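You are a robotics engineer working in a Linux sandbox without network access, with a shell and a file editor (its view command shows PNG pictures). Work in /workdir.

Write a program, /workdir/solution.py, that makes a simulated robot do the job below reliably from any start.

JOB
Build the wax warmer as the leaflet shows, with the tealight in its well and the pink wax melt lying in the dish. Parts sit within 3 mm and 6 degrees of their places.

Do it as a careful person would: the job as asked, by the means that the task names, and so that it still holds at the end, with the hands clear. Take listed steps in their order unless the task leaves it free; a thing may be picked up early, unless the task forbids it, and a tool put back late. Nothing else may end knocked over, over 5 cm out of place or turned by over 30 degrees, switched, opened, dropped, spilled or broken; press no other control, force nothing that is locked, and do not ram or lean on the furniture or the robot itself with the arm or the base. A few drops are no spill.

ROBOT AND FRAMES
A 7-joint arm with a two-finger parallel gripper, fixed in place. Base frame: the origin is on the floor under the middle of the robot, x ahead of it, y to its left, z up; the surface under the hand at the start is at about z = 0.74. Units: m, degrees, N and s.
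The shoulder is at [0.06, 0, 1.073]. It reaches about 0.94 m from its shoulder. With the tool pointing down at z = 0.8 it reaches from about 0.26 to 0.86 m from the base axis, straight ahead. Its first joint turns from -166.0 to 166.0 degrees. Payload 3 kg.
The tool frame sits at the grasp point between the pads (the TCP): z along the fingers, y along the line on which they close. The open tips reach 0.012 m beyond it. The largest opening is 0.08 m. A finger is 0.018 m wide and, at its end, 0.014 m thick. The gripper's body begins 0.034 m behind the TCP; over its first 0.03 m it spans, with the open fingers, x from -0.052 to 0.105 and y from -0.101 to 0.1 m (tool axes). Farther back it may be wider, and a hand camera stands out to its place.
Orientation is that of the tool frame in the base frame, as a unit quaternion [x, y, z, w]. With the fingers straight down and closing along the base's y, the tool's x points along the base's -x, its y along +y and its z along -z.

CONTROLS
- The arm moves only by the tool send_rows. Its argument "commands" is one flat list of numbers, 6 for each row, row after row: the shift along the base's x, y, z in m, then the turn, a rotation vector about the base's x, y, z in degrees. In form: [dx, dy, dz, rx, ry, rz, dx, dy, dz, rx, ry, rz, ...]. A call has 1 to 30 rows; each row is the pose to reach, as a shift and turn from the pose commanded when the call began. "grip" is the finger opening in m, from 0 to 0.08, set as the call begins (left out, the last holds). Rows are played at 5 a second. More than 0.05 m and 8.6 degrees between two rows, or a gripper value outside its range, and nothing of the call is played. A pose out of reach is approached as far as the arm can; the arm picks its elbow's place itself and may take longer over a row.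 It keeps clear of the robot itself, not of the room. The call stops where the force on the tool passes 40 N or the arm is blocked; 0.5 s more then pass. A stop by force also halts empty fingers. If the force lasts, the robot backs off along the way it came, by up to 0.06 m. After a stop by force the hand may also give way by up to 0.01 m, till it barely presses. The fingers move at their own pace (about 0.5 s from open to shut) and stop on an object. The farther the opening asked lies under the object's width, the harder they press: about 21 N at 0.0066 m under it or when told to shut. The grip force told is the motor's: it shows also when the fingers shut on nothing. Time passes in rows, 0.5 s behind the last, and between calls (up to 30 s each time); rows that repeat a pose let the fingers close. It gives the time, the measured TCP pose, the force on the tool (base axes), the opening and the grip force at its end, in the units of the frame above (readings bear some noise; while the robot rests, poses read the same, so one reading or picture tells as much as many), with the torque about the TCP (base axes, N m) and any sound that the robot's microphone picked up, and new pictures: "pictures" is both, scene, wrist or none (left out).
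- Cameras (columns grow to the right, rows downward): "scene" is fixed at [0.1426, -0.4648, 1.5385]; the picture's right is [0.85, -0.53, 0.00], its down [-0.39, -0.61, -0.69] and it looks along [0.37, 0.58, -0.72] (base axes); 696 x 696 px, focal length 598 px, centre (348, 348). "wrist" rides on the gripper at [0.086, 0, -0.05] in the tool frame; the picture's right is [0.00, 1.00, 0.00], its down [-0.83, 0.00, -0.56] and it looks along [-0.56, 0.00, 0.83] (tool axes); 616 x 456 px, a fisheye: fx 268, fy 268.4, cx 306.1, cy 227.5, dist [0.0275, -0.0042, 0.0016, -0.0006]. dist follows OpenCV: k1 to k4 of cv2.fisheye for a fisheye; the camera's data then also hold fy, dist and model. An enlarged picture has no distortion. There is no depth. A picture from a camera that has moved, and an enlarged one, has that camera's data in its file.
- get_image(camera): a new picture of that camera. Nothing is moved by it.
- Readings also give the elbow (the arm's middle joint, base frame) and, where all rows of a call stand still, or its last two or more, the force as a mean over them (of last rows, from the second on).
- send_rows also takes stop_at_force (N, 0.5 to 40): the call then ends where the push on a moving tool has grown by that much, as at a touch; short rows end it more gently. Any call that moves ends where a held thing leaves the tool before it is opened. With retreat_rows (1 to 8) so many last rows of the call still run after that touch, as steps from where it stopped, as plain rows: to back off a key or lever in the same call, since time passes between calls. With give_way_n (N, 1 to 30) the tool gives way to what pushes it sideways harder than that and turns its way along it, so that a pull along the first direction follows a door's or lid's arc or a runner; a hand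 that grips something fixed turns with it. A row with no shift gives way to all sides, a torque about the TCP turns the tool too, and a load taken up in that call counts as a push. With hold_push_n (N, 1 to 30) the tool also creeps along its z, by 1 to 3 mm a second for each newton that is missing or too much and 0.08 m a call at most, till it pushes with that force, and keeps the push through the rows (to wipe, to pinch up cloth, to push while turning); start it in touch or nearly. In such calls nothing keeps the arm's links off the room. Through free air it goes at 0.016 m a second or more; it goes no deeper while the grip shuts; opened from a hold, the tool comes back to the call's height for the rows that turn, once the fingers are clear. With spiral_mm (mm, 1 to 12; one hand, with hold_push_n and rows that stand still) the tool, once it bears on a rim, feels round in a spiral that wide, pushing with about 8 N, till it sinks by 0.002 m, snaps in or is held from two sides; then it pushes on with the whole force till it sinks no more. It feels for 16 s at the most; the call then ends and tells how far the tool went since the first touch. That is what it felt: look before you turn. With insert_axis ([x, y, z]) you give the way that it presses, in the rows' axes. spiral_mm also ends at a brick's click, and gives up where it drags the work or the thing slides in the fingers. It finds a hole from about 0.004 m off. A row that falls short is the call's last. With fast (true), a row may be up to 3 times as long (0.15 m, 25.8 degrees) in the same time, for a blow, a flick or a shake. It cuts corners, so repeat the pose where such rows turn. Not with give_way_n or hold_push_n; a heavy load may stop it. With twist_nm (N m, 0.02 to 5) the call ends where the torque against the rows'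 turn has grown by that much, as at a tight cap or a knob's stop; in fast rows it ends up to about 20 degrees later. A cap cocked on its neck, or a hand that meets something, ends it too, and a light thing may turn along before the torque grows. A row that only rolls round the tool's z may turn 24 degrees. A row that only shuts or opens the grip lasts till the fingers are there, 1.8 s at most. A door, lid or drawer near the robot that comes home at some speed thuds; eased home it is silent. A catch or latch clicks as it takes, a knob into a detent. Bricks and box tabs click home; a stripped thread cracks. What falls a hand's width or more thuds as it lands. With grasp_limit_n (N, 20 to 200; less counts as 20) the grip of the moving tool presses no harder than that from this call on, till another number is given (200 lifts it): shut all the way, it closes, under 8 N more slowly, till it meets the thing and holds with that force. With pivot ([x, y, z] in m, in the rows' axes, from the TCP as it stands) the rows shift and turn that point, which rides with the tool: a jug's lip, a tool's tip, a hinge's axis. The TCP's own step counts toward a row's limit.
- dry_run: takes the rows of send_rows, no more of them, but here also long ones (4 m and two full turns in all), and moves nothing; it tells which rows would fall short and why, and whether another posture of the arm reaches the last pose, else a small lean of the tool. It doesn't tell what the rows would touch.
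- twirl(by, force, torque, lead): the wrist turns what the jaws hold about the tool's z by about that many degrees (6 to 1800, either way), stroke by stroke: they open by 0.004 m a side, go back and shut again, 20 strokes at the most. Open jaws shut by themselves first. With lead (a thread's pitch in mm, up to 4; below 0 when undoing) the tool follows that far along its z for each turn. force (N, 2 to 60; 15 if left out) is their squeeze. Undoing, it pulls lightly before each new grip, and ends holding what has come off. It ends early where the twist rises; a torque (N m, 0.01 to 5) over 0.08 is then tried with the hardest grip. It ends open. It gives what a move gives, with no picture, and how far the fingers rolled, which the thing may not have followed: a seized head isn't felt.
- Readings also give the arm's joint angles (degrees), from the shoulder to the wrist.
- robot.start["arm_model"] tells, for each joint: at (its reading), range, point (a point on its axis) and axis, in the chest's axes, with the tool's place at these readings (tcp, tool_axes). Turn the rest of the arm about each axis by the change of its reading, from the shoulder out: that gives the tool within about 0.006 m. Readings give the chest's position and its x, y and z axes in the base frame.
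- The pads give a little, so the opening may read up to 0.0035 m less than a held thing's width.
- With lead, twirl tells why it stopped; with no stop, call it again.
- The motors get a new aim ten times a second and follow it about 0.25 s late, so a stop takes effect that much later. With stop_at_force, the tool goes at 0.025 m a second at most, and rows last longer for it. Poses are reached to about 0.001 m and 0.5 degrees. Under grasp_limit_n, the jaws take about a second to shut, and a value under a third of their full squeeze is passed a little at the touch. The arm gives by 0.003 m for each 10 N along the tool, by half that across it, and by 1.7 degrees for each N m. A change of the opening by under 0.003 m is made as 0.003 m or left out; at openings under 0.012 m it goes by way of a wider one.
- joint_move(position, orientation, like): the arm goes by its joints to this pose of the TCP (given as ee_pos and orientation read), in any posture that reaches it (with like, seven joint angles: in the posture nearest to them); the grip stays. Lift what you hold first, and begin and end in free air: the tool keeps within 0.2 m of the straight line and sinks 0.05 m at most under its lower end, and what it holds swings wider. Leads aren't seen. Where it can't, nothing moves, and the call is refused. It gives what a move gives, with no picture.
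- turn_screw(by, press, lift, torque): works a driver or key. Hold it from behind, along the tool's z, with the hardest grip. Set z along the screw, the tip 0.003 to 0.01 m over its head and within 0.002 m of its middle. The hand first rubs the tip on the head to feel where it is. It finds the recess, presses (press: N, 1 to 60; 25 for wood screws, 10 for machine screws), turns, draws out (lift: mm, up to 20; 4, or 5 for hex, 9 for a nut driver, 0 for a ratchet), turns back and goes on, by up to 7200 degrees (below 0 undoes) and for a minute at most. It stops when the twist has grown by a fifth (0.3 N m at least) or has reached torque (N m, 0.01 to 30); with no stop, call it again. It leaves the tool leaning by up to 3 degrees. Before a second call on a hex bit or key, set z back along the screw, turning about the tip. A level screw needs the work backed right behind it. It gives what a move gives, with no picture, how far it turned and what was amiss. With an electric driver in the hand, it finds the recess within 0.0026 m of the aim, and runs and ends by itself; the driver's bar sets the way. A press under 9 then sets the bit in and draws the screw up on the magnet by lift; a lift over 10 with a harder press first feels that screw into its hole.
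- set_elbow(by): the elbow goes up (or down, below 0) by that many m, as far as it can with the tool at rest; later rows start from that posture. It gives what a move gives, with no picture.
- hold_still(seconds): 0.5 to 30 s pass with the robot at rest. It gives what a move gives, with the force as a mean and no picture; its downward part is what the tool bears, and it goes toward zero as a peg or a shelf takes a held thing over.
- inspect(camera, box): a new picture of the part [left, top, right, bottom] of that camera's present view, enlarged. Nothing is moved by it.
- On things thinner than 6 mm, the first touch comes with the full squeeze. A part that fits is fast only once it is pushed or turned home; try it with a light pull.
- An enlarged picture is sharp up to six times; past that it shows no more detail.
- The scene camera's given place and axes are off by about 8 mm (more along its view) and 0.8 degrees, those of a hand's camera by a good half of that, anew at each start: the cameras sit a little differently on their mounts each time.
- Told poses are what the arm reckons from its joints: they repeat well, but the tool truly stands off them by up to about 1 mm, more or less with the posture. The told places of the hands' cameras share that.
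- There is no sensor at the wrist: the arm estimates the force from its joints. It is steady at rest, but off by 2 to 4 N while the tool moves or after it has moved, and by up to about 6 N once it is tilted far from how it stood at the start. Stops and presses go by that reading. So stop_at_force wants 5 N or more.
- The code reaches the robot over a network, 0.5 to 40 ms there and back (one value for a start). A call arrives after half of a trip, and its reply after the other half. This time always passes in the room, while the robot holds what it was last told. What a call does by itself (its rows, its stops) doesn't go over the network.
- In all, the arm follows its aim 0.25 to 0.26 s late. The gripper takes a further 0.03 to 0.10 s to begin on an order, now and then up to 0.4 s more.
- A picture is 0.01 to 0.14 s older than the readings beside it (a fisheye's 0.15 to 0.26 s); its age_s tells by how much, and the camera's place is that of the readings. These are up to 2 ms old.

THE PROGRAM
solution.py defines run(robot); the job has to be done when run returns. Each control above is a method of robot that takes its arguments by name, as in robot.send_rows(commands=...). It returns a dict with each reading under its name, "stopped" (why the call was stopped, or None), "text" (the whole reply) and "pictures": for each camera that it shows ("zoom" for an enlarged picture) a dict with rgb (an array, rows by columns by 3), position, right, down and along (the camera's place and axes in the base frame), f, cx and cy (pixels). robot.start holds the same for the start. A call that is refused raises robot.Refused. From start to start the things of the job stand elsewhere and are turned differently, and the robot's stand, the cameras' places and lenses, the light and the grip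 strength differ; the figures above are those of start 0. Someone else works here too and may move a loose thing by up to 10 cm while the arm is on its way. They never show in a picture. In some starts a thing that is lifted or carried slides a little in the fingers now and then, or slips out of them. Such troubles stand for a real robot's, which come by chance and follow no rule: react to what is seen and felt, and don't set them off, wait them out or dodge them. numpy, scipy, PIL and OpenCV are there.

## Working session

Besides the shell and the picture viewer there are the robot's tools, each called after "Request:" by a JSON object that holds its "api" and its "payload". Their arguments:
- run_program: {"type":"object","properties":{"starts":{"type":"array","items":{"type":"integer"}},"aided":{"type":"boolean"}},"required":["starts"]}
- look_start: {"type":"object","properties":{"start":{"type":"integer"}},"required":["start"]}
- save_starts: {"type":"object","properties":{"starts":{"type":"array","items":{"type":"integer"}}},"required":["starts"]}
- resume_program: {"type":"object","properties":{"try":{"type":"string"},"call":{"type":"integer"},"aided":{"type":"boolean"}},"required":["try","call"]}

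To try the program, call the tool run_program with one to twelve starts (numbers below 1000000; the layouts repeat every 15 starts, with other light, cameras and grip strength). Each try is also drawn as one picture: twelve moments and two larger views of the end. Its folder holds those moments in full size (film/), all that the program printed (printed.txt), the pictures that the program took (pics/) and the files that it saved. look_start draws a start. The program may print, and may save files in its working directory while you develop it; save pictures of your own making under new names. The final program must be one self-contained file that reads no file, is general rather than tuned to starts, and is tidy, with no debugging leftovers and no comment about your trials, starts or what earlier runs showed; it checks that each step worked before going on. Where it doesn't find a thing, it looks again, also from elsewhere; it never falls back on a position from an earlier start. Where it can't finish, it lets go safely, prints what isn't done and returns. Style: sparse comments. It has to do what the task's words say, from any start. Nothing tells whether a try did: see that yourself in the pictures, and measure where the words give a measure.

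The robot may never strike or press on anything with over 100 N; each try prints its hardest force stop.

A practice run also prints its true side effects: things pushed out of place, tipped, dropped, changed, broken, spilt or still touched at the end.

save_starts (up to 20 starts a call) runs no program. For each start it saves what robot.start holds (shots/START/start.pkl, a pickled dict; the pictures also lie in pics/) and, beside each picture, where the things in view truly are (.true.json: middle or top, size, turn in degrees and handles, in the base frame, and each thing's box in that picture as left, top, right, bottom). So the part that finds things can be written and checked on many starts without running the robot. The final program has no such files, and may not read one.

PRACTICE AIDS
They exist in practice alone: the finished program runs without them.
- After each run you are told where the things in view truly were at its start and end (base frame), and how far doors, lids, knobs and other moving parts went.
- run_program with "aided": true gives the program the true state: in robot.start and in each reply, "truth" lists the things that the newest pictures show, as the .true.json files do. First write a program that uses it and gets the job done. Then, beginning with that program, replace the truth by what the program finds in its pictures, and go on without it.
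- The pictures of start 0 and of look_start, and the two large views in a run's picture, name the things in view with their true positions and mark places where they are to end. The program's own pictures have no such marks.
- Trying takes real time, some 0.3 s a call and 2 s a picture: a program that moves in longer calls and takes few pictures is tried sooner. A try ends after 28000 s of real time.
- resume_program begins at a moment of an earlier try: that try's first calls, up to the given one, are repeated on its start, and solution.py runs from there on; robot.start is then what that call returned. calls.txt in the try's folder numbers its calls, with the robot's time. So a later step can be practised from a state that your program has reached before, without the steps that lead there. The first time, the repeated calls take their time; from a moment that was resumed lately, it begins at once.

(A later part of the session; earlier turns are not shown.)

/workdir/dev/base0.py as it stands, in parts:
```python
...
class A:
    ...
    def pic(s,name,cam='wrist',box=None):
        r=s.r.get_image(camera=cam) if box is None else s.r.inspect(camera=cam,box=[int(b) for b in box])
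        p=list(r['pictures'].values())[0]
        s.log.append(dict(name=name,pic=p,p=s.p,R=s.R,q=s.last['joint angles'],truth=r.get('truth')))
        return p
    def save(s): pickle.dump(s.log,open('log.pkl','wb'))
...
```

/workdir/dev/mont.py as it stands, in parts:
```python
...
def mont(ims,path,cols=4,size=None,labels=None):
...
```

View /workdir/a.png

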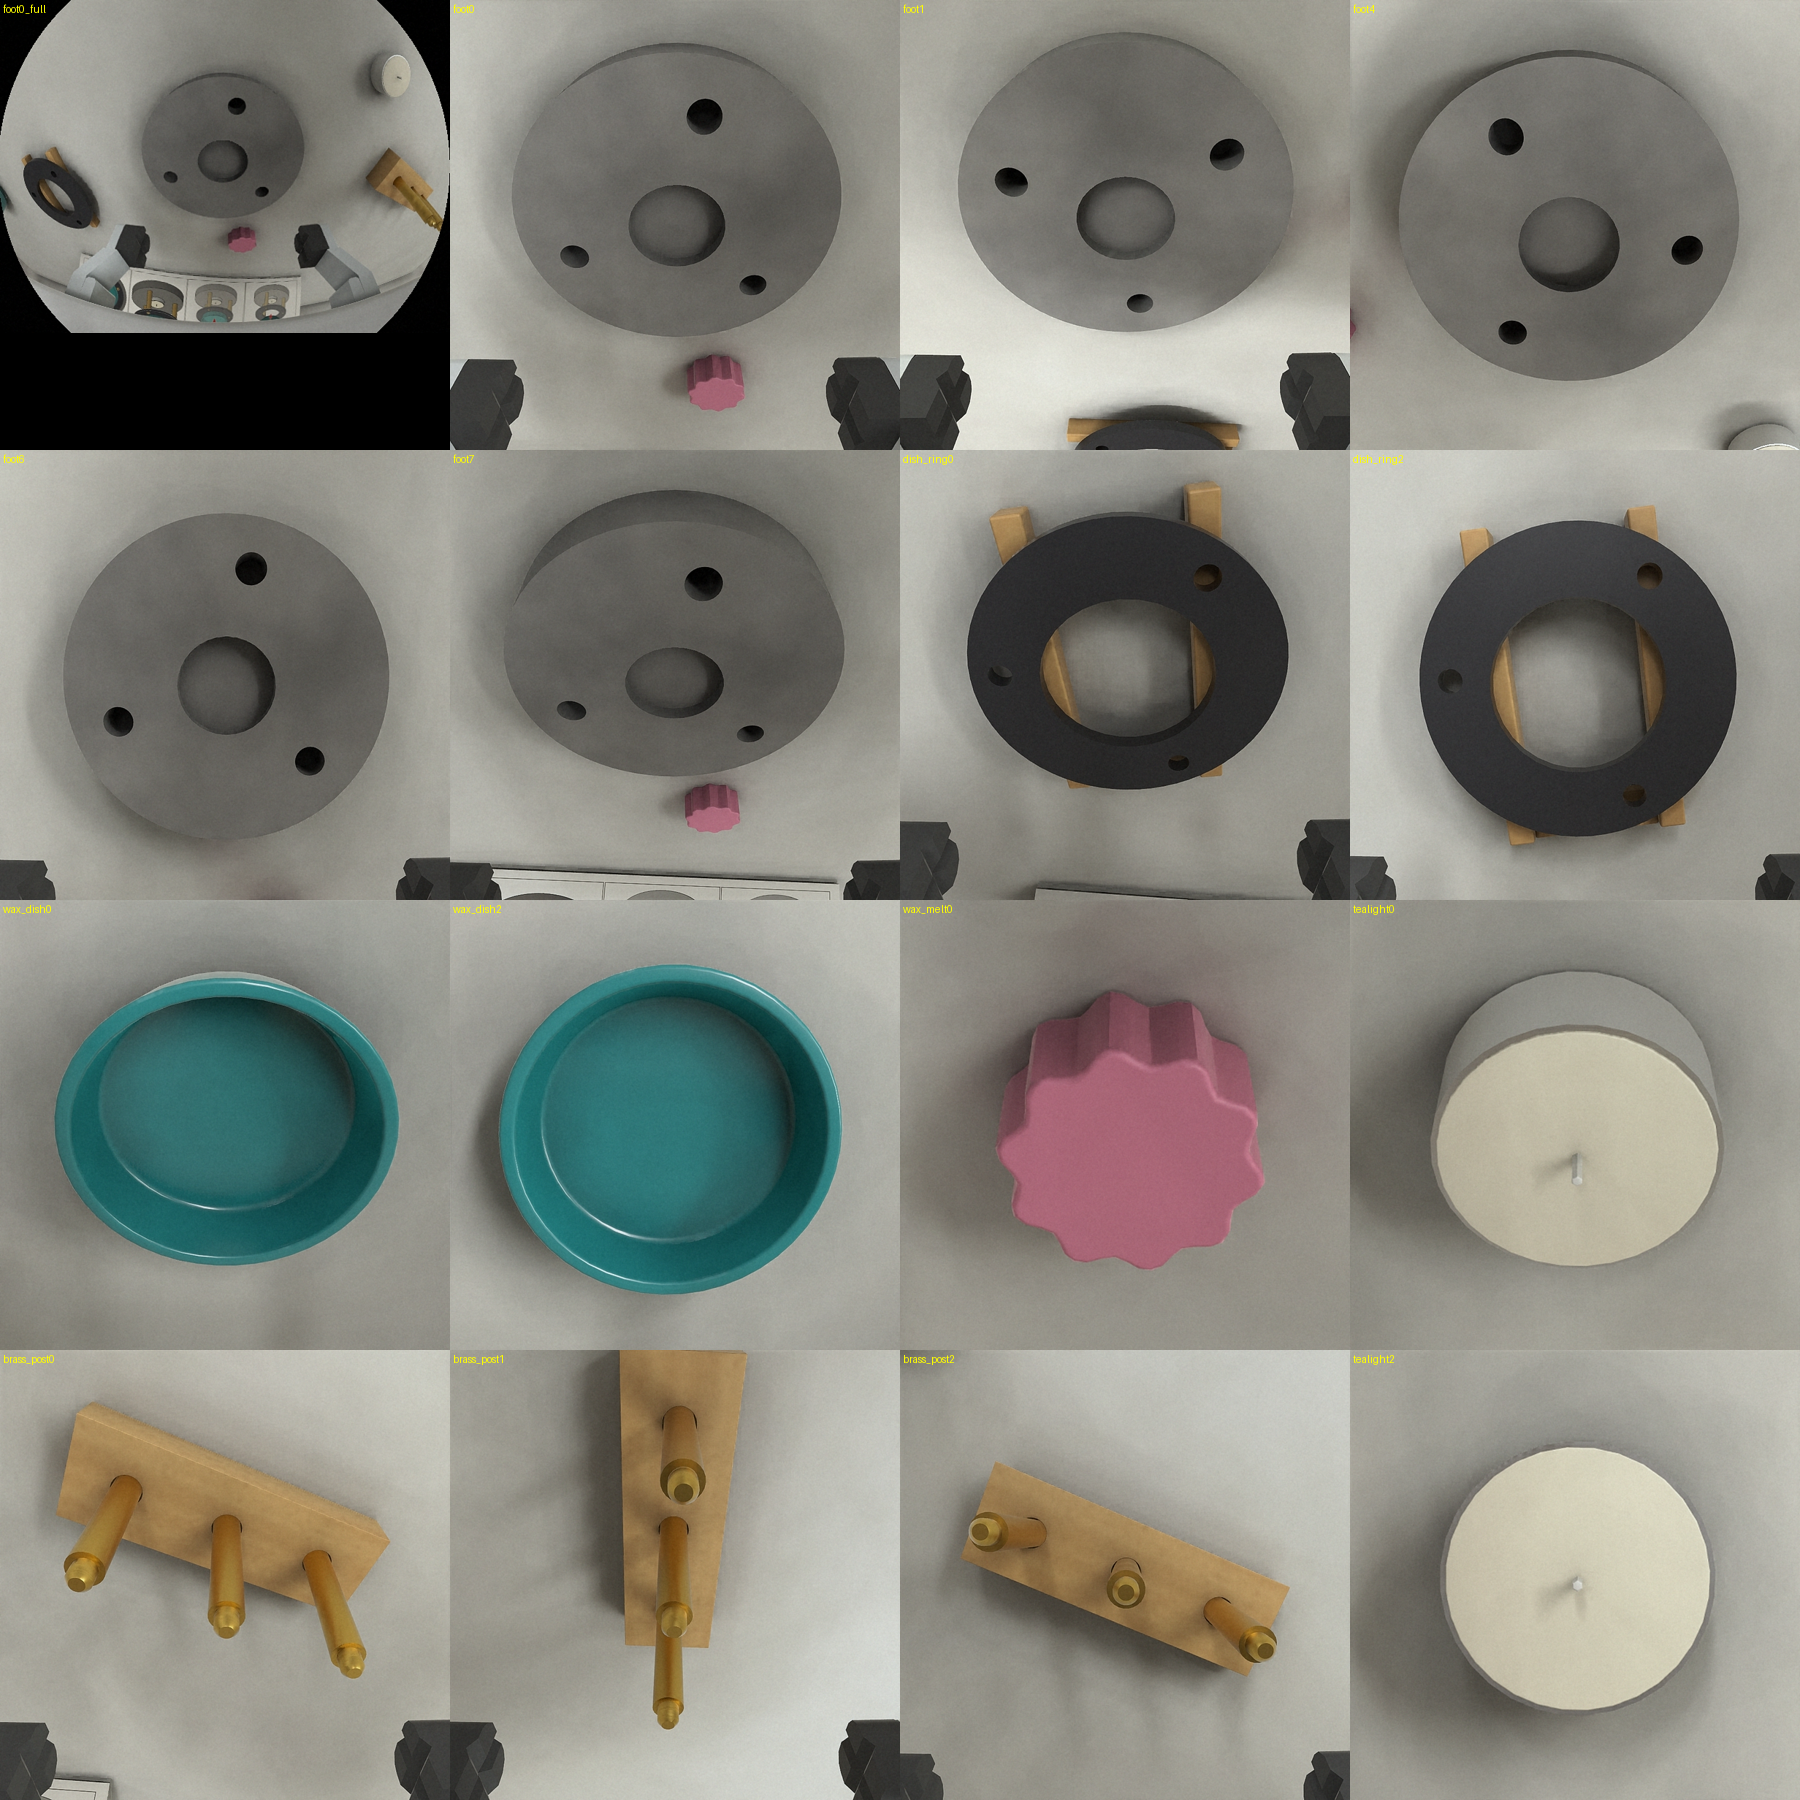

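View /workdir/b.png

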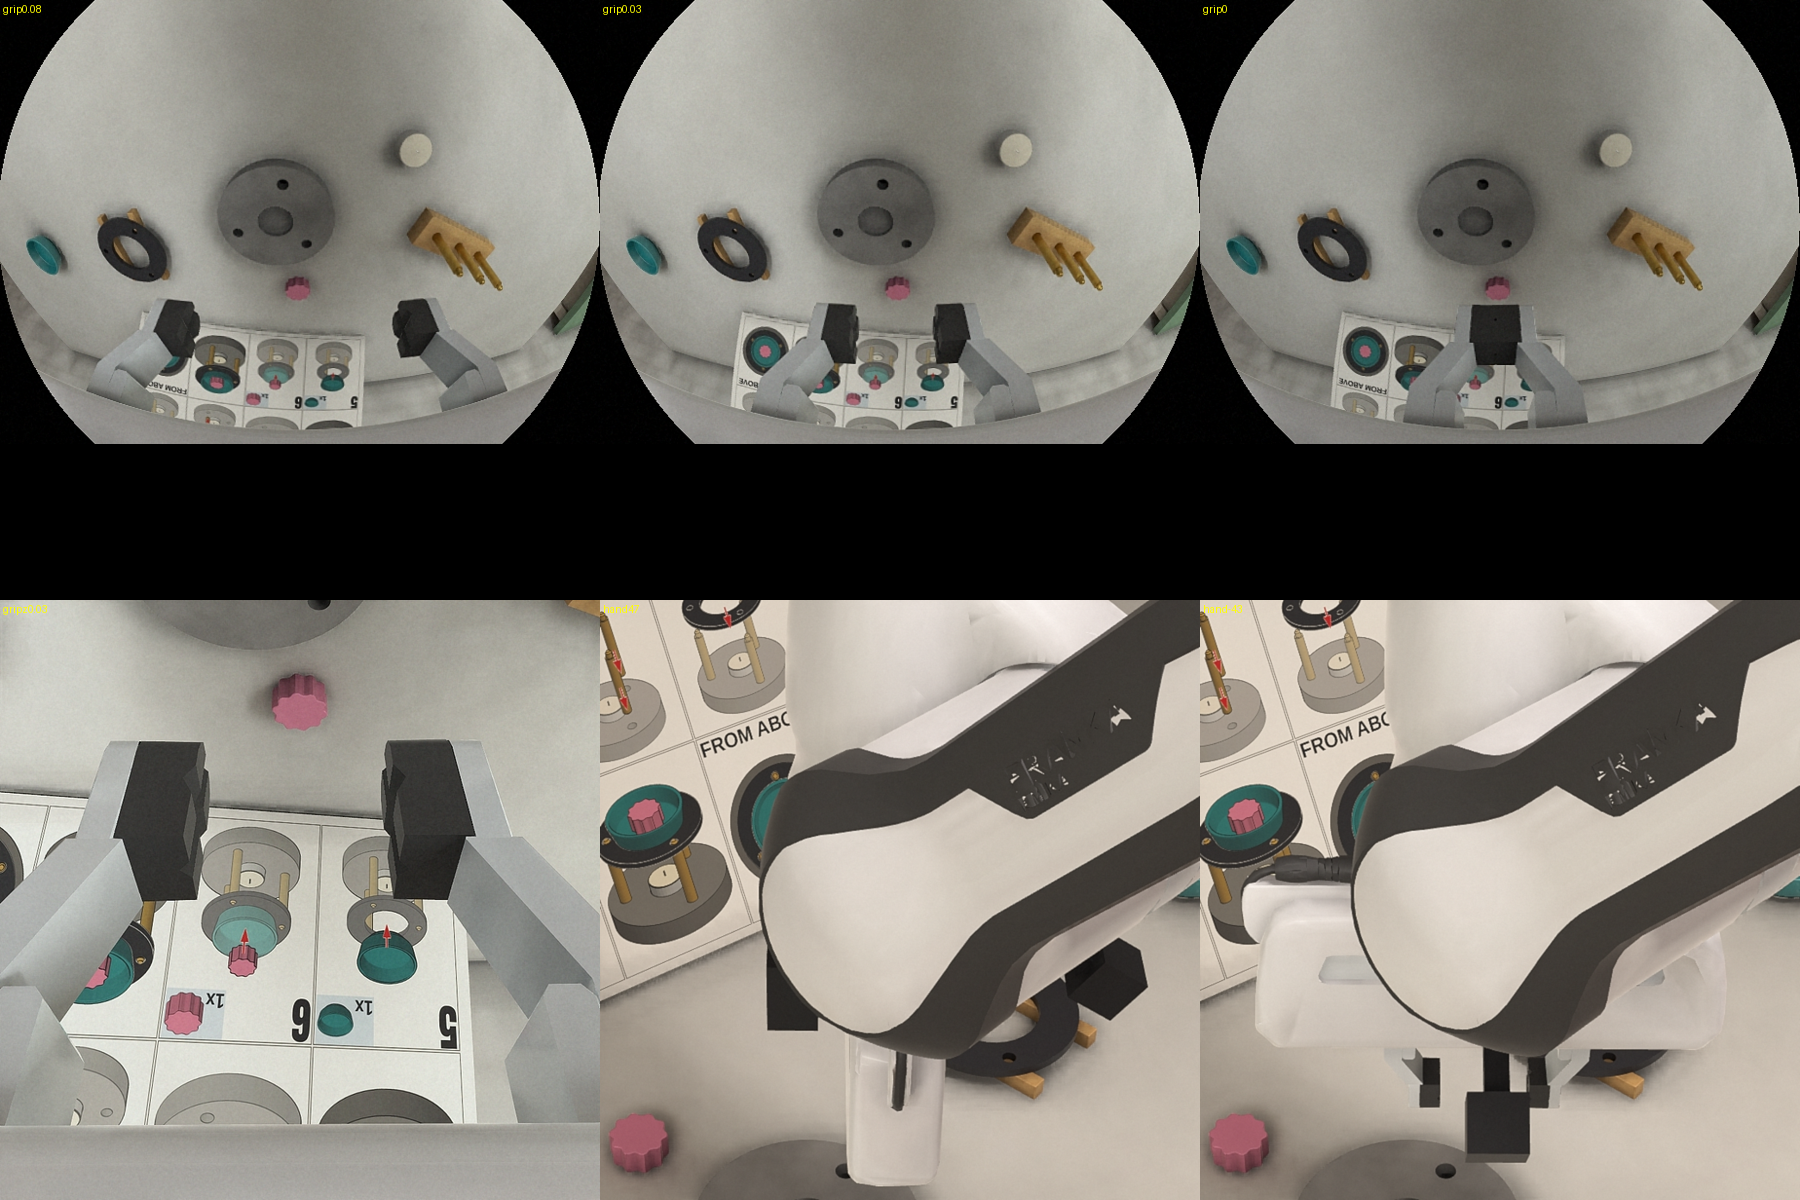

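```bash
cd /workdir; cat > dev/vis0.py <<'E'
import numpy as np, cv2
from scipy.spatial.transform import Rotation as Rot
from scipy.optimize import least_squares
from scipy import ndimage
class View:
    def __init__(s,pic):
        s.rgb=np.asarray(pic['rgb']); s.p0=np.array(pic['position'],float)
        u,_,v=np.linalg.svd(np.array([pic['right'],pic['down'],pic['along']],float).T); s.R0=u@v
        s.f=pic['f']; s.fy=pic.get('fy',s.f); s.c=np.array([pic['cx'],pic['cy']],float); s.k=pic.get('dist')
        s.set(np.zeros(6)); s.img=np.log(cv2.GaussianBlur(s.rgb.astype(np.float32),(0,0),1.0)+12)
    def set(s,e):
        s.p=s.p0+s.R0@e[:3]; s.R=s.R0@Rot.from_rotvec(e[3:6]).as_matrix()
    def px(s,P):
        d=(np.asarray(P)-s.p)@s.R
        if s.k is None: return d[...,:2]/d[...,2:]*s.f+s.c-.5
        r=np.hypot(d[...,0],d[...,1])+1e-12; t=np.arctan2(r,d[...,2]); k=s.k
        td=t*(1+k[0]*t**2+k[1]*t**4+k[2]*t**6+k[3]*t**8)
        return d[...,:2]*(td/r)[...,None]*[s.f,s.fy]+s.c-.5
def circ(c,r,n=60):
    a=np.arange(n)*2*np.pi/n; u=np.c_[np.cos(a),np.sin(a),0*a]
    return np.asarray(c)+r*u,u
def find(v,P,U,reach,sign=0):
    T=np.cross([0,0,1.],U); q=v.px(P); t=v.px(P+1e-4*T)-q; n=np.c_[t[:,1],-t[:,0]]; n/=np.linalg.norm(n,axis=1)[:,None]
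    n*=np.sign(np.sum(n*(v.px(P+1e-4*U)-q),1))[:,None]
    s=np.arange(-reach-1,reach+1.01,.5); g=(q[:,None]+s[None,:,None]*n[:,None]).astype(np.float32)
    pr=cv2.remap(v.img,g[...,0],g[...,1],cv2.INTER_LINEAR,borderMode=cv2.BORDER_REPLICATE)
    d=pr[:,2:]-pr[:,:-2]; m=np.linalg.norm(d,axis=2) if sign==0 else sign*d.mean(2)
    i=np.argmax(m[:,1:-1],1)+1; k=np.arange(len(i)); a,b,c=m[k,i-1],m[k,i],m[k,i+1]
    o=s[1:-1][i]+.5*np.clip(.5*(a-c)/np.minimum(a-2*b+c,-1e-9),-1,1)
    ok=(b>.015)&(b>=a)&(b>=c)&np.all((q>3)&(q<np.array(v.rgb.shape[1::-1])-4),1)
    return q+o[:,None]*n,n,ok
def fit(views,model,x0,reaches,cam,scale=None):
    x=np.array(x0,float)
    for reach in reaches:
        obs=[]
        for j,v in enumerate(views):
            cam(v,x,j)
            obs.append([find(v,P,U,reach,sg) for P,U,sg in model(x,v)])
        def res(x):
            out=[]
            for j,(v,ob) in enumerate(zip(views,obs)):
                cam(v,x,j)
                for (P,U,sg),(q,n,ok) in zip(model(x,v),ob): out.append(np.sum((v.px(P)-q)*n,1)[ok])
            if scale is not None: out.append((x-x0)/scale)
            return np.concatenate(out)
        r=least_squares(res,x,loss='cauchy',f_scale=max(.5,reach/6),x_scale=1e-3); x=r.x
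    return x,r.fun
def draw(v,curves):
    im=v.rgb.copy()
    for P,U,sg in curves:
        for q in v.px(P): cv2.circle(im,tuple(int(a*16) for a in q),12,(255,0,0),-1,cv2.LINE_AA,4)
    return im
E
cat > dev/cal0.py <<'E'
import sys,pickle; sys.path.insert(0,'dev')
from vis0 import *; from mont import mont
np.set_printoptions(precision=3,suppress=True,linewidth=150)
L=pickle.load(open('runs/003_start7/log.pkl','rb')); D={l['name']:l for l in L}
V=[View(D[f'foot{i}']['pic']) for i in range(8)]
def model(x,v):
    c=x[6:9]; o=[circ(c,x[10],90)+(1,),circ(c,x[11],50)+(0,)]
    for k in range(3):
        a=x[9]+k*2*np.pi/3; o.append(circ(c+x[12]*np.array([np.cos(a),np.sin(a),0]),x[13],30)+(1,))
    return o
x0=np.r_[np.zeros(6),.576,-.024,.762,np.radians(78+90),.065,.0197,.046,.0063]
cam=lambda v,x,j:v.set(x[:6])
sc=np.r_[[1]*10,[1e-6]*4]
x,r=fit(V,model,x0,[30,20,12],cam,sc)
x,r=fit(V,model,x,[8,5,4],cam)
print(x*1e3,np.degrees(x[9]),np.median(abs(r)))
mont([draw(v,model(x,v)) for v in V[:4]],'a.png',4,450)
e=x[:6].copy()
# per view pose
for v in V:
    y,r=fit([v],lambda y,v:model(np.r_[e,y,x[10:]],v),x[6:10],[4,3],lambda v,y,j:v.set(e))
    print((y[:3]-x[6:9])*1e3,np.degrees(y[3]),np.median(abs(r)))
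# dims, free camera per view
for v in V:
    y,r=fit([v],lambda y,v:model(np.r_[e,x[6:10],.065,y[6:]],v),np.r_[e,x[11:]],[4,3],lambda v,y,j:v.set(y[:6]))
    print(y*1e3,np.median(abs(r)))
np.save('e7.npy',e)
E
python3 dev/cal0.py
```

```text
[   2.483    1.664    2.173    4.882   -9.713   24.919  576.875  -22.993  762.179 2907.503   65.613   19.714   46.466    5.971] 166.587642248433 0.5999121182739572
[-0.052  0.097  0.096] 166.64745381885882 0.14672775485467293
[-0.124  0.614  0.32 ] 166.67634351903368 0.21069354176922545
[ 0.448 -0.095  0.353] 166.70444908043652 0.2159607711401837
[-0.768 -0.119 -0.477] 166.5883553530887 0.25359772945882075
[-0.122  0.198 -0.596] 166.71437454036288 0.18116978838046183
[ 0.685 -0.336 -0.53 ] 166.60372220180543 0.14007056418299157
[0.008 0.092 0.054] 166.2838087466867 0.2464303437609785
[-0.099 -0.398  0.04 ] 166.54234489194238 0.4091195997783814
[  2.717   1.522   3.724   4.244 -11.861  25.071  19.543  46.018   5.953] 0.11964850491269052
[  3.337   1.4     4.272   1.34  -15.008  24.708  19.566  46.047   5.956] 0.11885951648186693
[  3.141   0.698   4.013   0.215 -11.069  25.968  19.538  46.046   5.926] 0.1033466888556264
[  2.805   0.515   2.913  -0.242 -14.028  23.743  19.548  46.053   5.922] 0.139572218495292
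[  2.664   0.383   3.506   0.091 -11.502  26.286  19.546  46.055   5.925] 0.10558977860244968
[  3.121   1.117   3.291   5.359 -11.11   24.57   19.546  46.034   5.946] 0.12284182125426889
[ 0.562  0.947  3.705  1.885  0.707 20.697 19.524 46.099  5.934] 0.08932024540120162
[  4.097   1.346   3.968   3.729 -16.087  20.294  19.559  46.011   5.969] 0.09187880646836613
```

View /workdir/a.png

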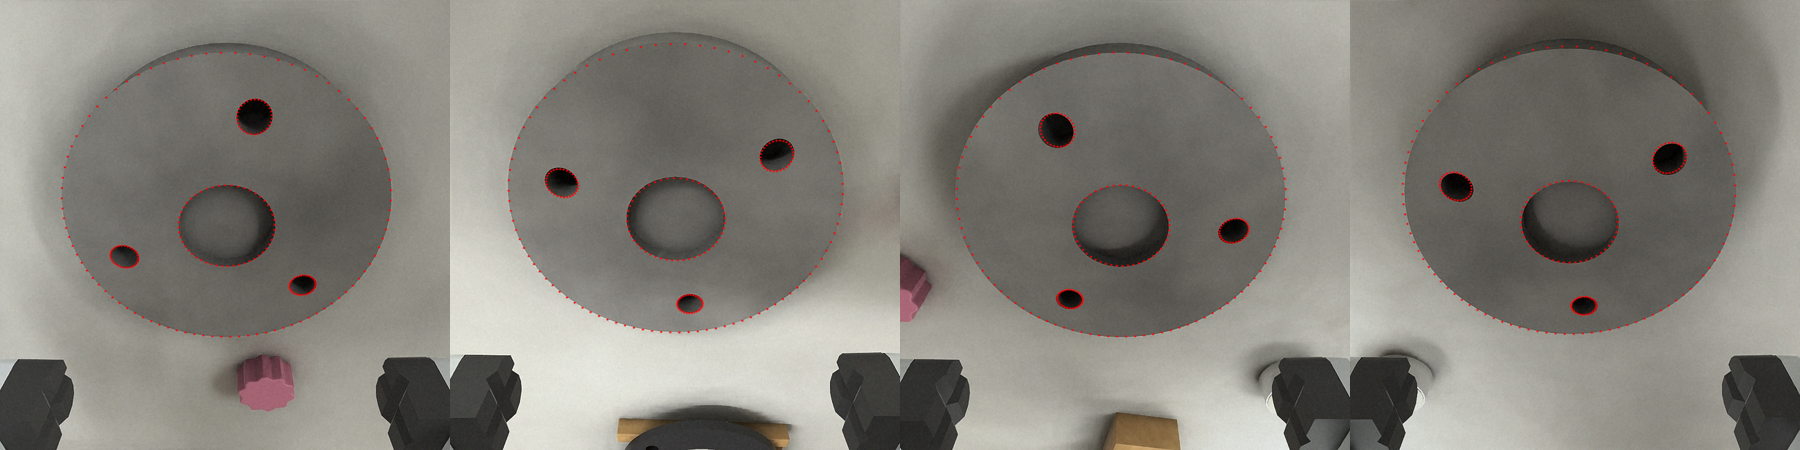

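```bash
cd /workdir; sed -i 's/s.img=np.log(cv2.GaussianBlur(s.rgb.astype(np.float32),(0,0),1.0)+12)/s.img=cv2.GaussianBlur(s.rgb.astype(np.float32),(0,0),1.0)\/100/' dev/vis0.py
cat > dev/cal1.py <<'E'
import sys,pickle; sys.path.insert(0,'dev')
from vis0 import *; from mont import mont
np.set_printoptions(precision=3,suppress=True,linewidth=150)
L=pickle.load(open('runs/003_start7/log.pkl','rb')); D={l['name']:l for l in L}
V=[View(D[f'foot{i}']['pic']) for i in range(8)]+[View(D['grip0.03']['pic']),View(D['tealight0_full']['pic']),View(D['wax_melt0_full']['pic'])]
def model(x,v):
    c=x[6:9]; o=[circ(c,x[10],90)+(1,),circ(c,x[11],50)+(0,)]
    for k in range(3):
        a=x[9]+k*2*np.pi/3; o.append(circ(c+x[12]*np.array([np.cos(a),np.sin(a),0]),x[13],30)+(1,))
    return o
x0=np.r_[np.zeros(6),.576,-.024,.762,np.radians(78+90),.065,.0196,.046,.0062]
cam=lambda v,x,j:v.set(x[:6])
sc=np.r_[[1e-2]*6,[1]*4,[1e-6]*4]
x,r=fit(V,model,x0,[30,20,12,8,5,4],cam,sc)
print(x*1e3,np.degrees(x[9]),np.median(abs(r)))
e=x[:6].copy()
for v in V:
    y,r=fit([v],lambda y,v:model(np.r_[e,y,x[10:]],v),x[6:10],[4,3],lambda v,y,j:v.set(e))
    print((y[:3]-x[6:9])*1e3,np.degrees(y[3]),np.median(abs(r)))
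for v in V[:3]:
    y,r=fit([v],lambda y,v:model(np.r_[e,x[6:10],.065,y[6:]],v),np.r_[e,x[11:]],[4,3],lambda v,y,j:v.set(y[:6]))
    print(y*1e3,np.median(abs(r)))
cam=lambda v,x,j:v.set(e)
ims=[]
def go(name,model,x0,re=[15,10,6,4,3]):
    V=[View(D[f'{name}{i}']['pic']) for i in range(3)]
    x,r=fit(V,model,x0,re,cam); print(name,x*1e3,np.median(abs(r)))
    ims.extend(draw(v,model(x,v)) for v in V[::2]); return x
def ring(x,v):
    c=x[:3]; o=[circ(c,x[4],90)+(1,),circ(c,x[5],50)+(-1,)]
    for k in range(3):
        a=x[3]+k*2*np.pi/3; o.append(circ(c+.046*np.array([np.cos(a),np.sin(a),0]),x[6],30)+(0,))
    return o
go('dish_ring',ring,[.63,-.237,.758,np.radians(-63+90),.057,.031,.0045])
go('wax_dish',lambda x,v:[circ(x[:3],x[3],90)+(0,)],[.645,-.461,.769,.041])
go('tealight',lambda x,v:[circ(x[:3],x[3],90)+(-1,)],[.494,.122,.756,.0185],[25,15,8,4])
go('wax_melt',lambda x,v:[circ(x[:3],x[3],90)+(0,)],[.699,-.001,.757,.016],[25,20,20])
x=go('brass_post',lambda x,v:[circ(x[:3],x[3],30)+(0,),circ([x[0],x[1],x[4]],x[5],30)+(1,)],[.618,.215,.822,.006,.831,.0022],[8,5,4,3])
mont(ims,'a.png',4,450)
np.save('e7.npy',e)
E
python3 dev/cal1.py
```

```text
[   0.897    1.68     3.736    5.634    1.166    7.769  576.905  -22.891  762.149 2928.046   65.      19.6     46.       6.2  ] 167.76469355887963 0.5548730902647012
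[-0.083  0.045 -0.003] 167.82138519620486 0.22914527808996998
[-0.112  0.489  0.187] 167.8136283277599 0.301335147675026
[ 0.374 -0.091  0.189] 167.90449669260224 0.28872408190278237
[-0.812 -0.258 -0.578] 167.74733921958915 0.2936385601948004
[-0.15   0.072 -0.08 ] 167.88479513769957 0.2777241219974043
[ 0.598 -0.42  -0.02 ] 167.8237905123722 0.2902423886651783
[0.014 0.109 0.105] 167.29052498705065 0.2645733982123235
[-0.146 -0.509  0.151] 167.7956358985798 0.2184456093528993
[-0.558 -0.264  0.251] 167.8628368312694 0.26839976446521496
[ 0.092 -0.128 -0.015] 168.0196256489276 0.24187193418930752
[0.459 0.313 1.032] 167.92244960172295 0.40801711476769764
[ 1.138  1.56   3.808  4.522 -0.627  8.332 19.596 46.022  6.064] 0.07478823134957983
[ 1.725  1.495  4.277  2.675 -3.69   7.391 19.598 46.004  6.059] 0.07023488050544557
[ 1.366  0.842  4.107  1.039  0.711  9.122 19.59  46.022  6.056] 0.07972578926082667
dish_ring [ 632.114 -235.382  756.512  464.344   57.835   30.768    3.968] 0.834229716511133
wax_dish [ 646.551 -459.829  766.537   41.805] 0.6111163683579616
tealight [494.688 122.86  756.459  18.148] 0.744942579988875
wax_melt [700.306   0.211 757.479  16.525] 7.259680246329732
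brass_post [618.87  216.32  822.571   6.035 830.517   2.404] 0.4791872820355828
```

View /workdir/a.png

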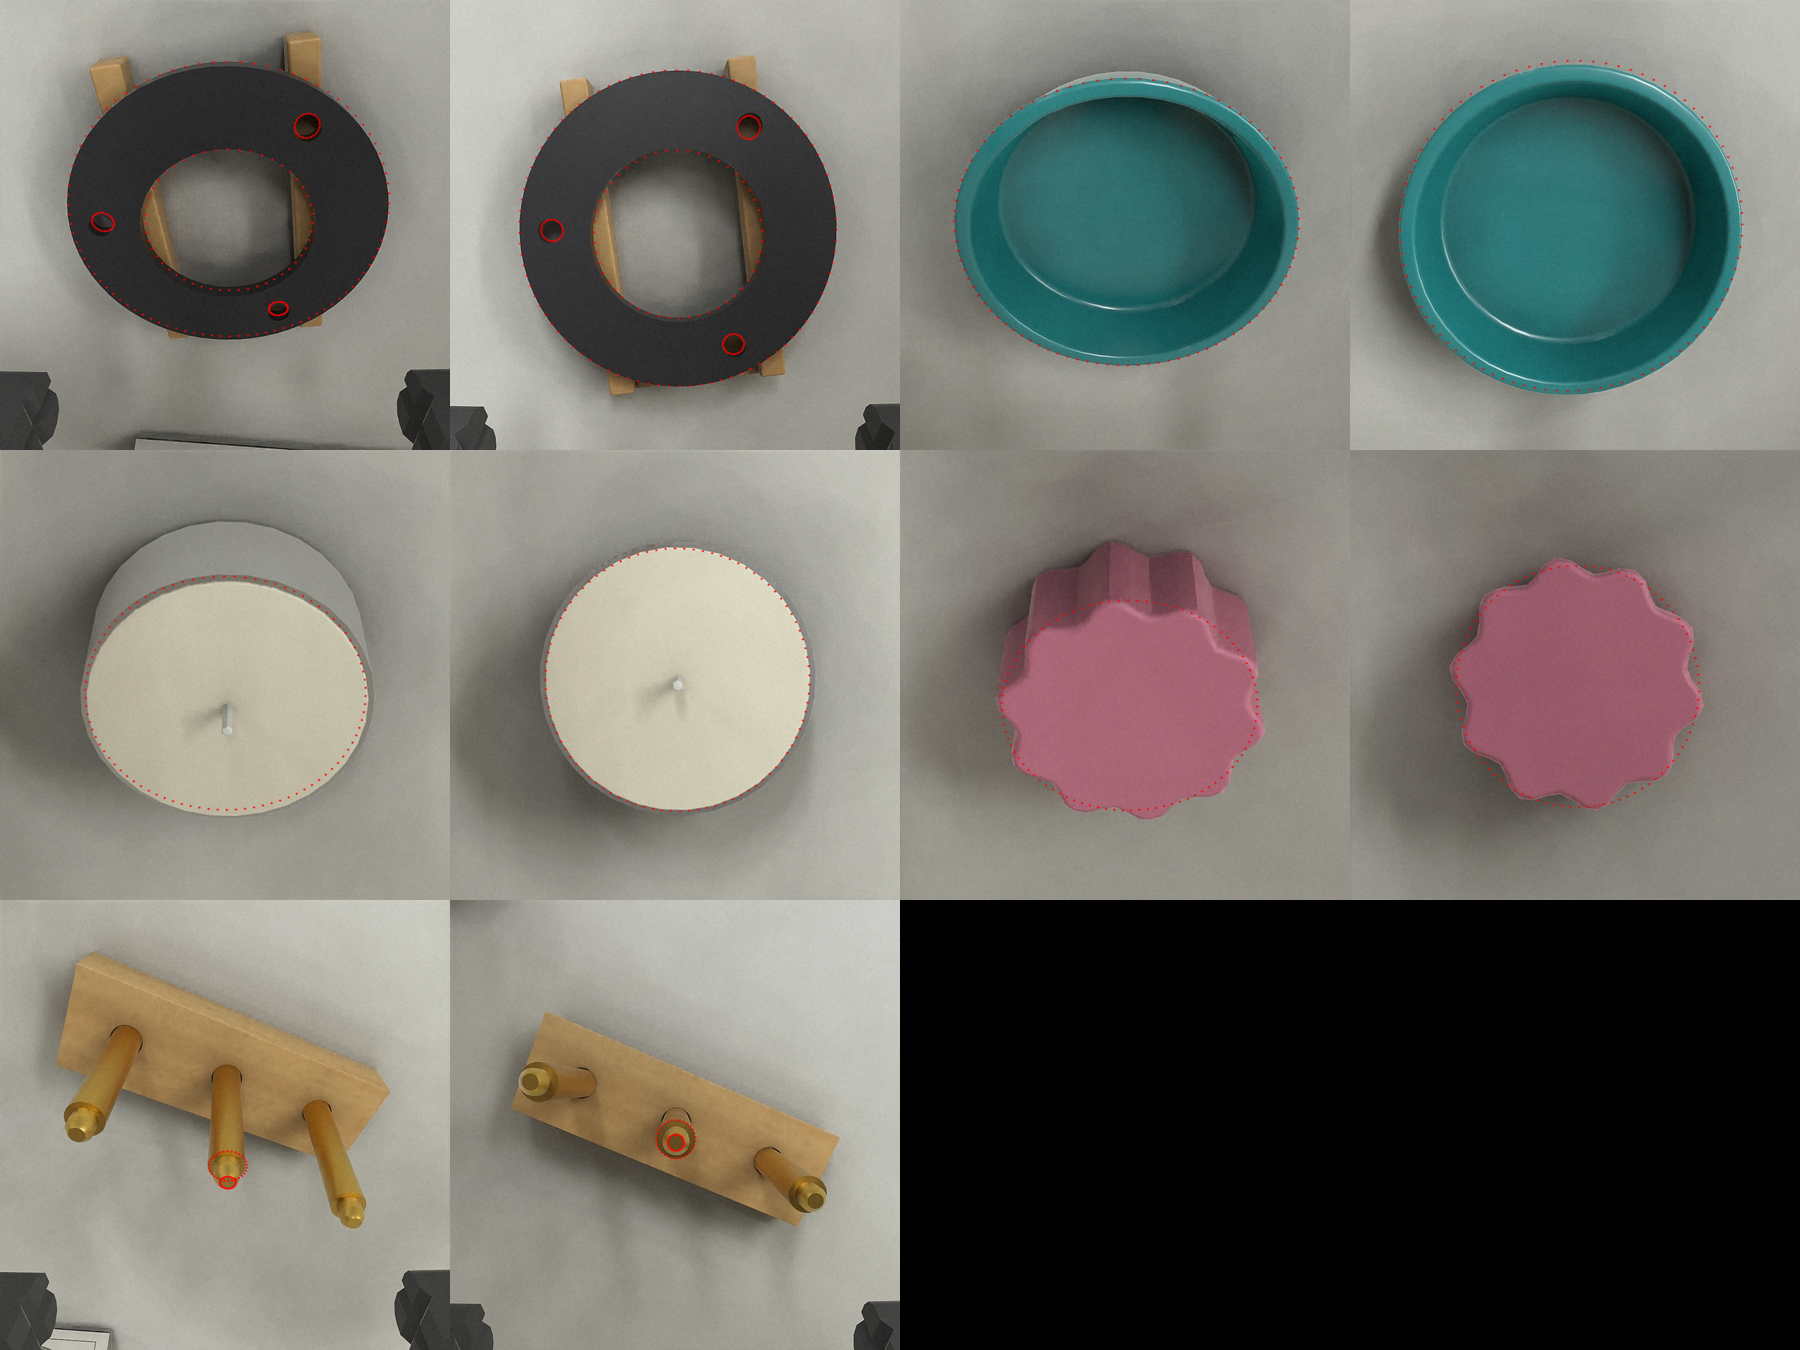

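```bash
cd /workdir; cat > dev/base1.py <<'E'
import numpy as np, pickle
from PIL import Image
from scipy.spatial.transform import Rotation as Rot
np.set_printoptions(suppress=True,linewidth=200)
def down(yaw,tilt=0.):
    return Rot.from_euler('ZY',[yaw,-tilt],degrees=True).as_matrix()@np.diag([-1.,1,-1])
class A:
    def __init__(s,robot):
        s.r=robot; s.take(robot.start); s.log=[]; s.cp=s.p.copy(); s.cR=s.R.copy()
    def take(s,r):
        s.last=r; s.p=np.array(r['ee_pos']); s.R=Rot.from_quat(r['orientation']).as_matrix(); return r
    def go(s,p,R=None,step=.04,hold=0,**k):
        R=s.cR if R is None else R; p=np.array(p,float)
        d=p-s.cp; w=Rot.from_matrix(R@s.cR.T).as_rotvec(degrees=True)
        n=int(max(1,np.ceil(np.linalg.norm(d)/step),np.ceil(np.linalg.norm(w)/8)))
        rows=[np.r_[d,w]*(i+1)/n for i in range(n)]; rows+=rows[-1:]*hold
        r=s.take(s.r.send_rows(commands=[float(x) for x in np.ravel(rows)],**k))
        print('go',np.round(p,4),k or '','err',np.round((s.p-p)*1e3,1),np.round(Rot.from_matrix(s.R@R.T).as_rotvec(degrees=True),1),r['stopped'] or '',r['time'],r['wrist_force'],r['grip_width'],r['finger_force'])
        ex=[l for l in r['text'].split('\n') if l.split(':')[0] not in('time','ee_pos','orientation','wrist_force','ft_torque','grip_width','finger_force','joint angles','elbow','chest position','chest axes',"joints allow a turn about the tool's z of")]
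        if ex: print('   TEXT',ex)
        if r['stopped']: s.cp,s.cR=s.p.copy(),s.R.copy()
        else: s.cp,s.cR=p,R
        return r
    def rel(s,d,**k): return s.go(s.cp+np.array(d),**k)
    def pic(s,name,cam='wrist',box=None):
        r=s.r.get_image(camera=cam) if box is None else s.r.inspect(camera=cam,box=[int(b) for b in box])
        p=list(r['pictures'].values())[0]
        s.log.append(dict(name=name,pic=p,p=s.p,R=s.R,q=s.last['joint angles'],truth=r.get('truth')))
        return p
    def sc(s,name,P,h=58):
        c=s.r.start['pictures']['scene']; d=np.array(P)-c['position']; q=np.array([d@c['right'],d@c['down']])/(d@c['along'])*c['f']+348
        return s.pic(name,'scene',[max(0,q[0]-h),max(0,q[1]-h),min(696,q[0]+h),min(696,q[1]+h)])
    def truth(s,name):
        t=s.log[-1]['truth']; t=t['things'] if isinstance(t,dict) else t
        print('   TRUTH',[(x['name'],x['centre'],x['yaw'],x['tilt'],x['foot_top_z']) for x in t if name in x['name']])
    def save(s): pickle.dump(s.log,open('log.pkl','wb'))
E
cat dev/base1.py > solution.py; cat >> solution.py <<'E'
def run(robot):
    a=A(robot)
    try: main(a)
    finally: a.save()
def main(a):
    F=np.array([.5769,-.0229,.762])
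    a.go([.4947,.1229,.82],down(0))
    for i in range(2): a.rel([0,0,0])
    a.rel([0,0,0],hold=5)
    for i in range(4): a.rel([.0003,0,0])
    for i in range(3): a.rel([0,-.0003,0])
    a.go([.4947,.1229,.761])
    a.pic('tea_pre')
    a.rel([0,0,0],grip=0.,hold=2)
    a.rel([0,0,.05]); a.pic('tea_held'); a.pic('tea_heldz','wrist',[206,170,406,370]); a.truth('tea')
    a.go([F[0],F[1],.79]); a.pic('tea_over','wrist',[206,170,406,370])
    a.go([F[0],F[1],.765],stop_at_force=6); a.pic('tea_in','wrist',[206,170,406,370]); a.truth('tea')
    a.rel([0,0,0]); a.rel([0,0,0],grip=.06); a.rel([0,0,.1]); a.pic('tea_done','wrist',[206,100,406,300]); a.truth('tea')
    a.go([.6189,.2163,.87],down(-23),grip=.04)
    a.go([.6189,.2163,.808]); a.pic('post_pre')
    a.rel([0,0,0],grip=0.,hold=2); a.pic('post_grip','wrist',[206,170,406,370])
    a.rel([0,0,.03],step=.01); a.rel([0,0,.06]); a.pic('post_held','wrist',[206,170,406,370]); a.truth('post')
    H=F+.046*np.array([np.cos(np.radians(167.8)),np.sin(np.radians(167.8)),0])
    a.go([H[0],H[1],.9]); a.sc('post_side',[H[0],H[1],.85])
    a.go([H[0],H[1],.827]); a.pic('post_over','wrist',[256,190,356,290]); 
    a.go([H[0],H[1],.80],stop_at_force=8); a.pic('post_in','wrist',[256,190,356,290]); a.truth('post')
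    if a.p[2]>.815:
        a.rel([0,0,0],hold=2,hold_push_n=8,spiral_mm=3);  a.pic('post_sp','wrist',[256,190,356,290]); a.truth('post')
        a.cp=a.p.copy()
    a.rel([0,0,0],grip=.04); a.rel([0,0,.08]); a.pic('post_done'); a.truth('post')
    C=np.array([.631,-.236,.755])
    G=C+[0,.044,0]
    a.go([G[0],G[1],.89],down(0),grip=.046); a.go([G[0],G[1],.757]); a.pic('ring_pre')
    a.rel([0,0,0],grip=0.,hold=2); a.pic('ring_grip')
    a.rel([0,0,.08],step=.02); a.pic('ring_held'); a.truth('ring'); a.sc('ring_side',C+[0,0,.08],80)
    a.rel([0,0,0],hold=10); a.pic('ring_held2'); a.truth('ring')
    a.go([G[0],G[1],.755],stop_at_force=6); a.rel([0,0,0],grip=.046); a.rel([0,0,.1]); a.pic('ring_done'); a.truth('ring')
    C=np.array([.646,-.460,.769]); G=C+[0,.039,0]
    a.go([G[0],G[1],.86],grip=.03); a.go([G[0],G[1],.768]); a.pic('dish_pre')
    a.rel([0,0,0],grip=0.,hold=2); a.pic('dish_grip'); a.truth('dish')
    a.rel([0,0,.08],step=.02); a.pic('dish_held'); a.truth('dish'); a.sc('dish_side',C+[0,0,.07],80)
    a.go([G[0],G[1],.765],stop_at_force=6); a.rel([0,0,0],grip=.03); a.rel([0,0,.1]); a.pic('dish_done'); a.truth('dish')
    a.go([.45,-.15,.86],grip=0.); a.go([.45,-.15,.77]); a.go([.45,-.15,.74],stop_at_force=6); a.rel([0,0,.01])
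    a.go([.45,-.15,.8],down(47),grip=.04); a.sc('hand',[.45,-.15,.84],110)
E
```

```text
(no output)
```

Request:
{"api": "run_program", "payload": {"starts": [7], "aided": true}}

```text
start 7: the program ran to its end; ended at 71 s after 76 calls; force stops 0; side effects: none; picture: runs/004_start7/film.png
truly, at the start (base frame, m): warmer foot middle [0.576, -0.024, 0.751], turned 78.0 degrees; brass post middle [0.635, 0.256, 0.788], turned -113.0 degrees; brass post middle [0.618, 0.215, 0.788], turned -113.0 degrees; brass post middle [0.6, 0.173, 0.788], turned -113.0 degrees; tealight middle [0.494, 0.122, 0.748], turned 150.0 degrees; dish ring middle [0.63, -0.237, 0.755], turned -63.0 degrees; wax dish middle [0.645, -0.461, 0.755], turned -57.0 degrees; wax melt middle [0.699, -0.001, 0.748], turned 44.0 degrees; ring rest middle [0.63, -0.237, 0.746], turned -83.0 degrees
truly, at the end (base frame, m): warmer foot middle [0.576, -0.024, 0.751], turned 78.0 degrees; brass post middle [0.635, 0.257, 0.788], turned -113.0 degrees; brass post middle [0.531, -0.014, 0.789], turned -113.0 degrees; brass post middle [0.6, 0.174, 0.788], turned -113.0 degrees; tealight middle [0.576, -0.024, 0.764], turned 150.0 degrees; dish ring middle [0.629, -0.236, 0.755], turned -64.0 degrees; wax melt middle [0.699, -0.001, 0.748], turned 44.0 degrees; ring rest middle [0.63, -0.229, 0.746], turned -84.0 degrees; post holder middle [0.618, 0.216, 0.751], turned -113.0 degrees
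29, -0.236, 0.755], -64.0, 0, [0.752, 0.758]), ('ring rest', [0.63, -0.229, 0.746], -84.0, 0, [0.74, 0.752])]
go [ 0.646 -0.421  0.86 ] {'grip': 0.03} err [ 0.4 -0.4  0. ] [ 0.1 -0.   0. ]  54.1 [2.2, 1.3, 0.5] 0.03 0.1
go [ 0.646 -0.421  0.768]  err [ 0.1 -0.5  0.5] [0. 0. 0.]  55.4 [1.8, -0.8, 0.6] 0.03 0.0
go [ 0.646 -0.421  0.768] {'grip': 0.0} err [ 0.3 -0.8  1.8] [-0.5 -0.1 -0.1]  56.8 [0.1, 0.0, 3.5] 0.0074 19.9
   TEXT ['mean force: [0.67, -0.34, 2.84]']
   TRUTH [('dish ring', [0.629, -0.236, 0.755], -64.0, 0, [0.752, 0.758]), ('wax dish', [0.645, -0.459, 0.755], -57.0, 1, [0.74, 0.77])]
go [ 0.646 -0.421  0.848]  err [ 0.3 -0.1  0.3] [ 0.1 -0.   0. ]  58.1 [1.3, -0.1, -1.1] 0.0051 20.0
   TRUTH [('dish ring', [0.629, -0.236, 0.755], -64.0, 0, [0.752, 0.758]), ('wax dish', [0.645, -0.456, 0.824], -56.0, 15, [0.795, 0.852])]
go [ 0.646 -0.421  0.765] {'stop_at_force': 6} err [ 1.3  0.1 18.7] [-0.7 -0.2 -0.1] stopped in row 3: the force on the tool changed by as much as was asked; the commanded pose now lies on the row's line, as far along as the tool got 61.8 [2.3, -1.8, 2.2] 0.0051 19.9
   TEXT ["stopped in row 3: the force on the tool changed by as much as was asked; the commanded pose now lies on the row's line, as far along as the tool got"]
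go [ 0.6473 -0.4209  0.7837] {'grip': 0.03} err [-0.8 -0.5 -1.2] [ 0.7 -0.   0. ]  62.7 [2.0, -1.9, 0.6] 0.03 0.1
   TEXT ['mean force: [1.86, -1.46, 1.3]']
go [ 0.6473 -0.4209  0.8837]  err [-1.   0.1 -1.6] [ 0.7 -0.   0. ]  63.8 [1.7, -0.9, -0.9] 0.03 0.1
   TRUTH [('dish ring', [0.629, -0.236, 0.755], -64.0, 0, [0.752, 0.758]), ('wax dish', [0.645, -0.453, 0.755], -56.0, 0, [0.74, 0.769])]
go [ 0.45 -0.15  0.86] {'grip': 0.0} err [-0.8  0.  -1.2] [ 0.6 -0.1  0.3]  66.2 [0.8, 1.0, 0.4] 0.0 15.5
go [ 0.45 -0.15  0.77]  err [-1.1 -0.2 -1.2] [0.8 0.  0.5]  67.3 [2.4, -2.6, -0.2] 0.0 15.9
go [ 0.45 -0.15  0.74] {'stop_at_force': 6} err [-1.  -0.4 12.8] [0.8 0.1 0.5] stopped in row 1: the force on the tool changed by as much as was asked; the commanded pose now lies on the row's line, as far along as the tool got 68.8 [-0.3, -0.8, 2.3] 0.0 15.4
   TEXT ["stopped in row 1: the force on the tool changed by as much as was asked; the commanded pose now lies on the row's line, as far along as the tool got"]
go [ 0.449  -0.1504  0.7628]  err [-0.8  0.1 -0.3] [ 0.  -0.1 -0. ]  69.5 [0.4, -0.9, -0.4] 0.0 15.4
go [ 0.45 -0.15  0.8 ] {'grip': 0.04} err [ 0.1 -0.3  0.2] [ 0.2 -0.1  0.1]  71.2 [1.5, -0.5, 0.6] 0.0402 0.1
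```

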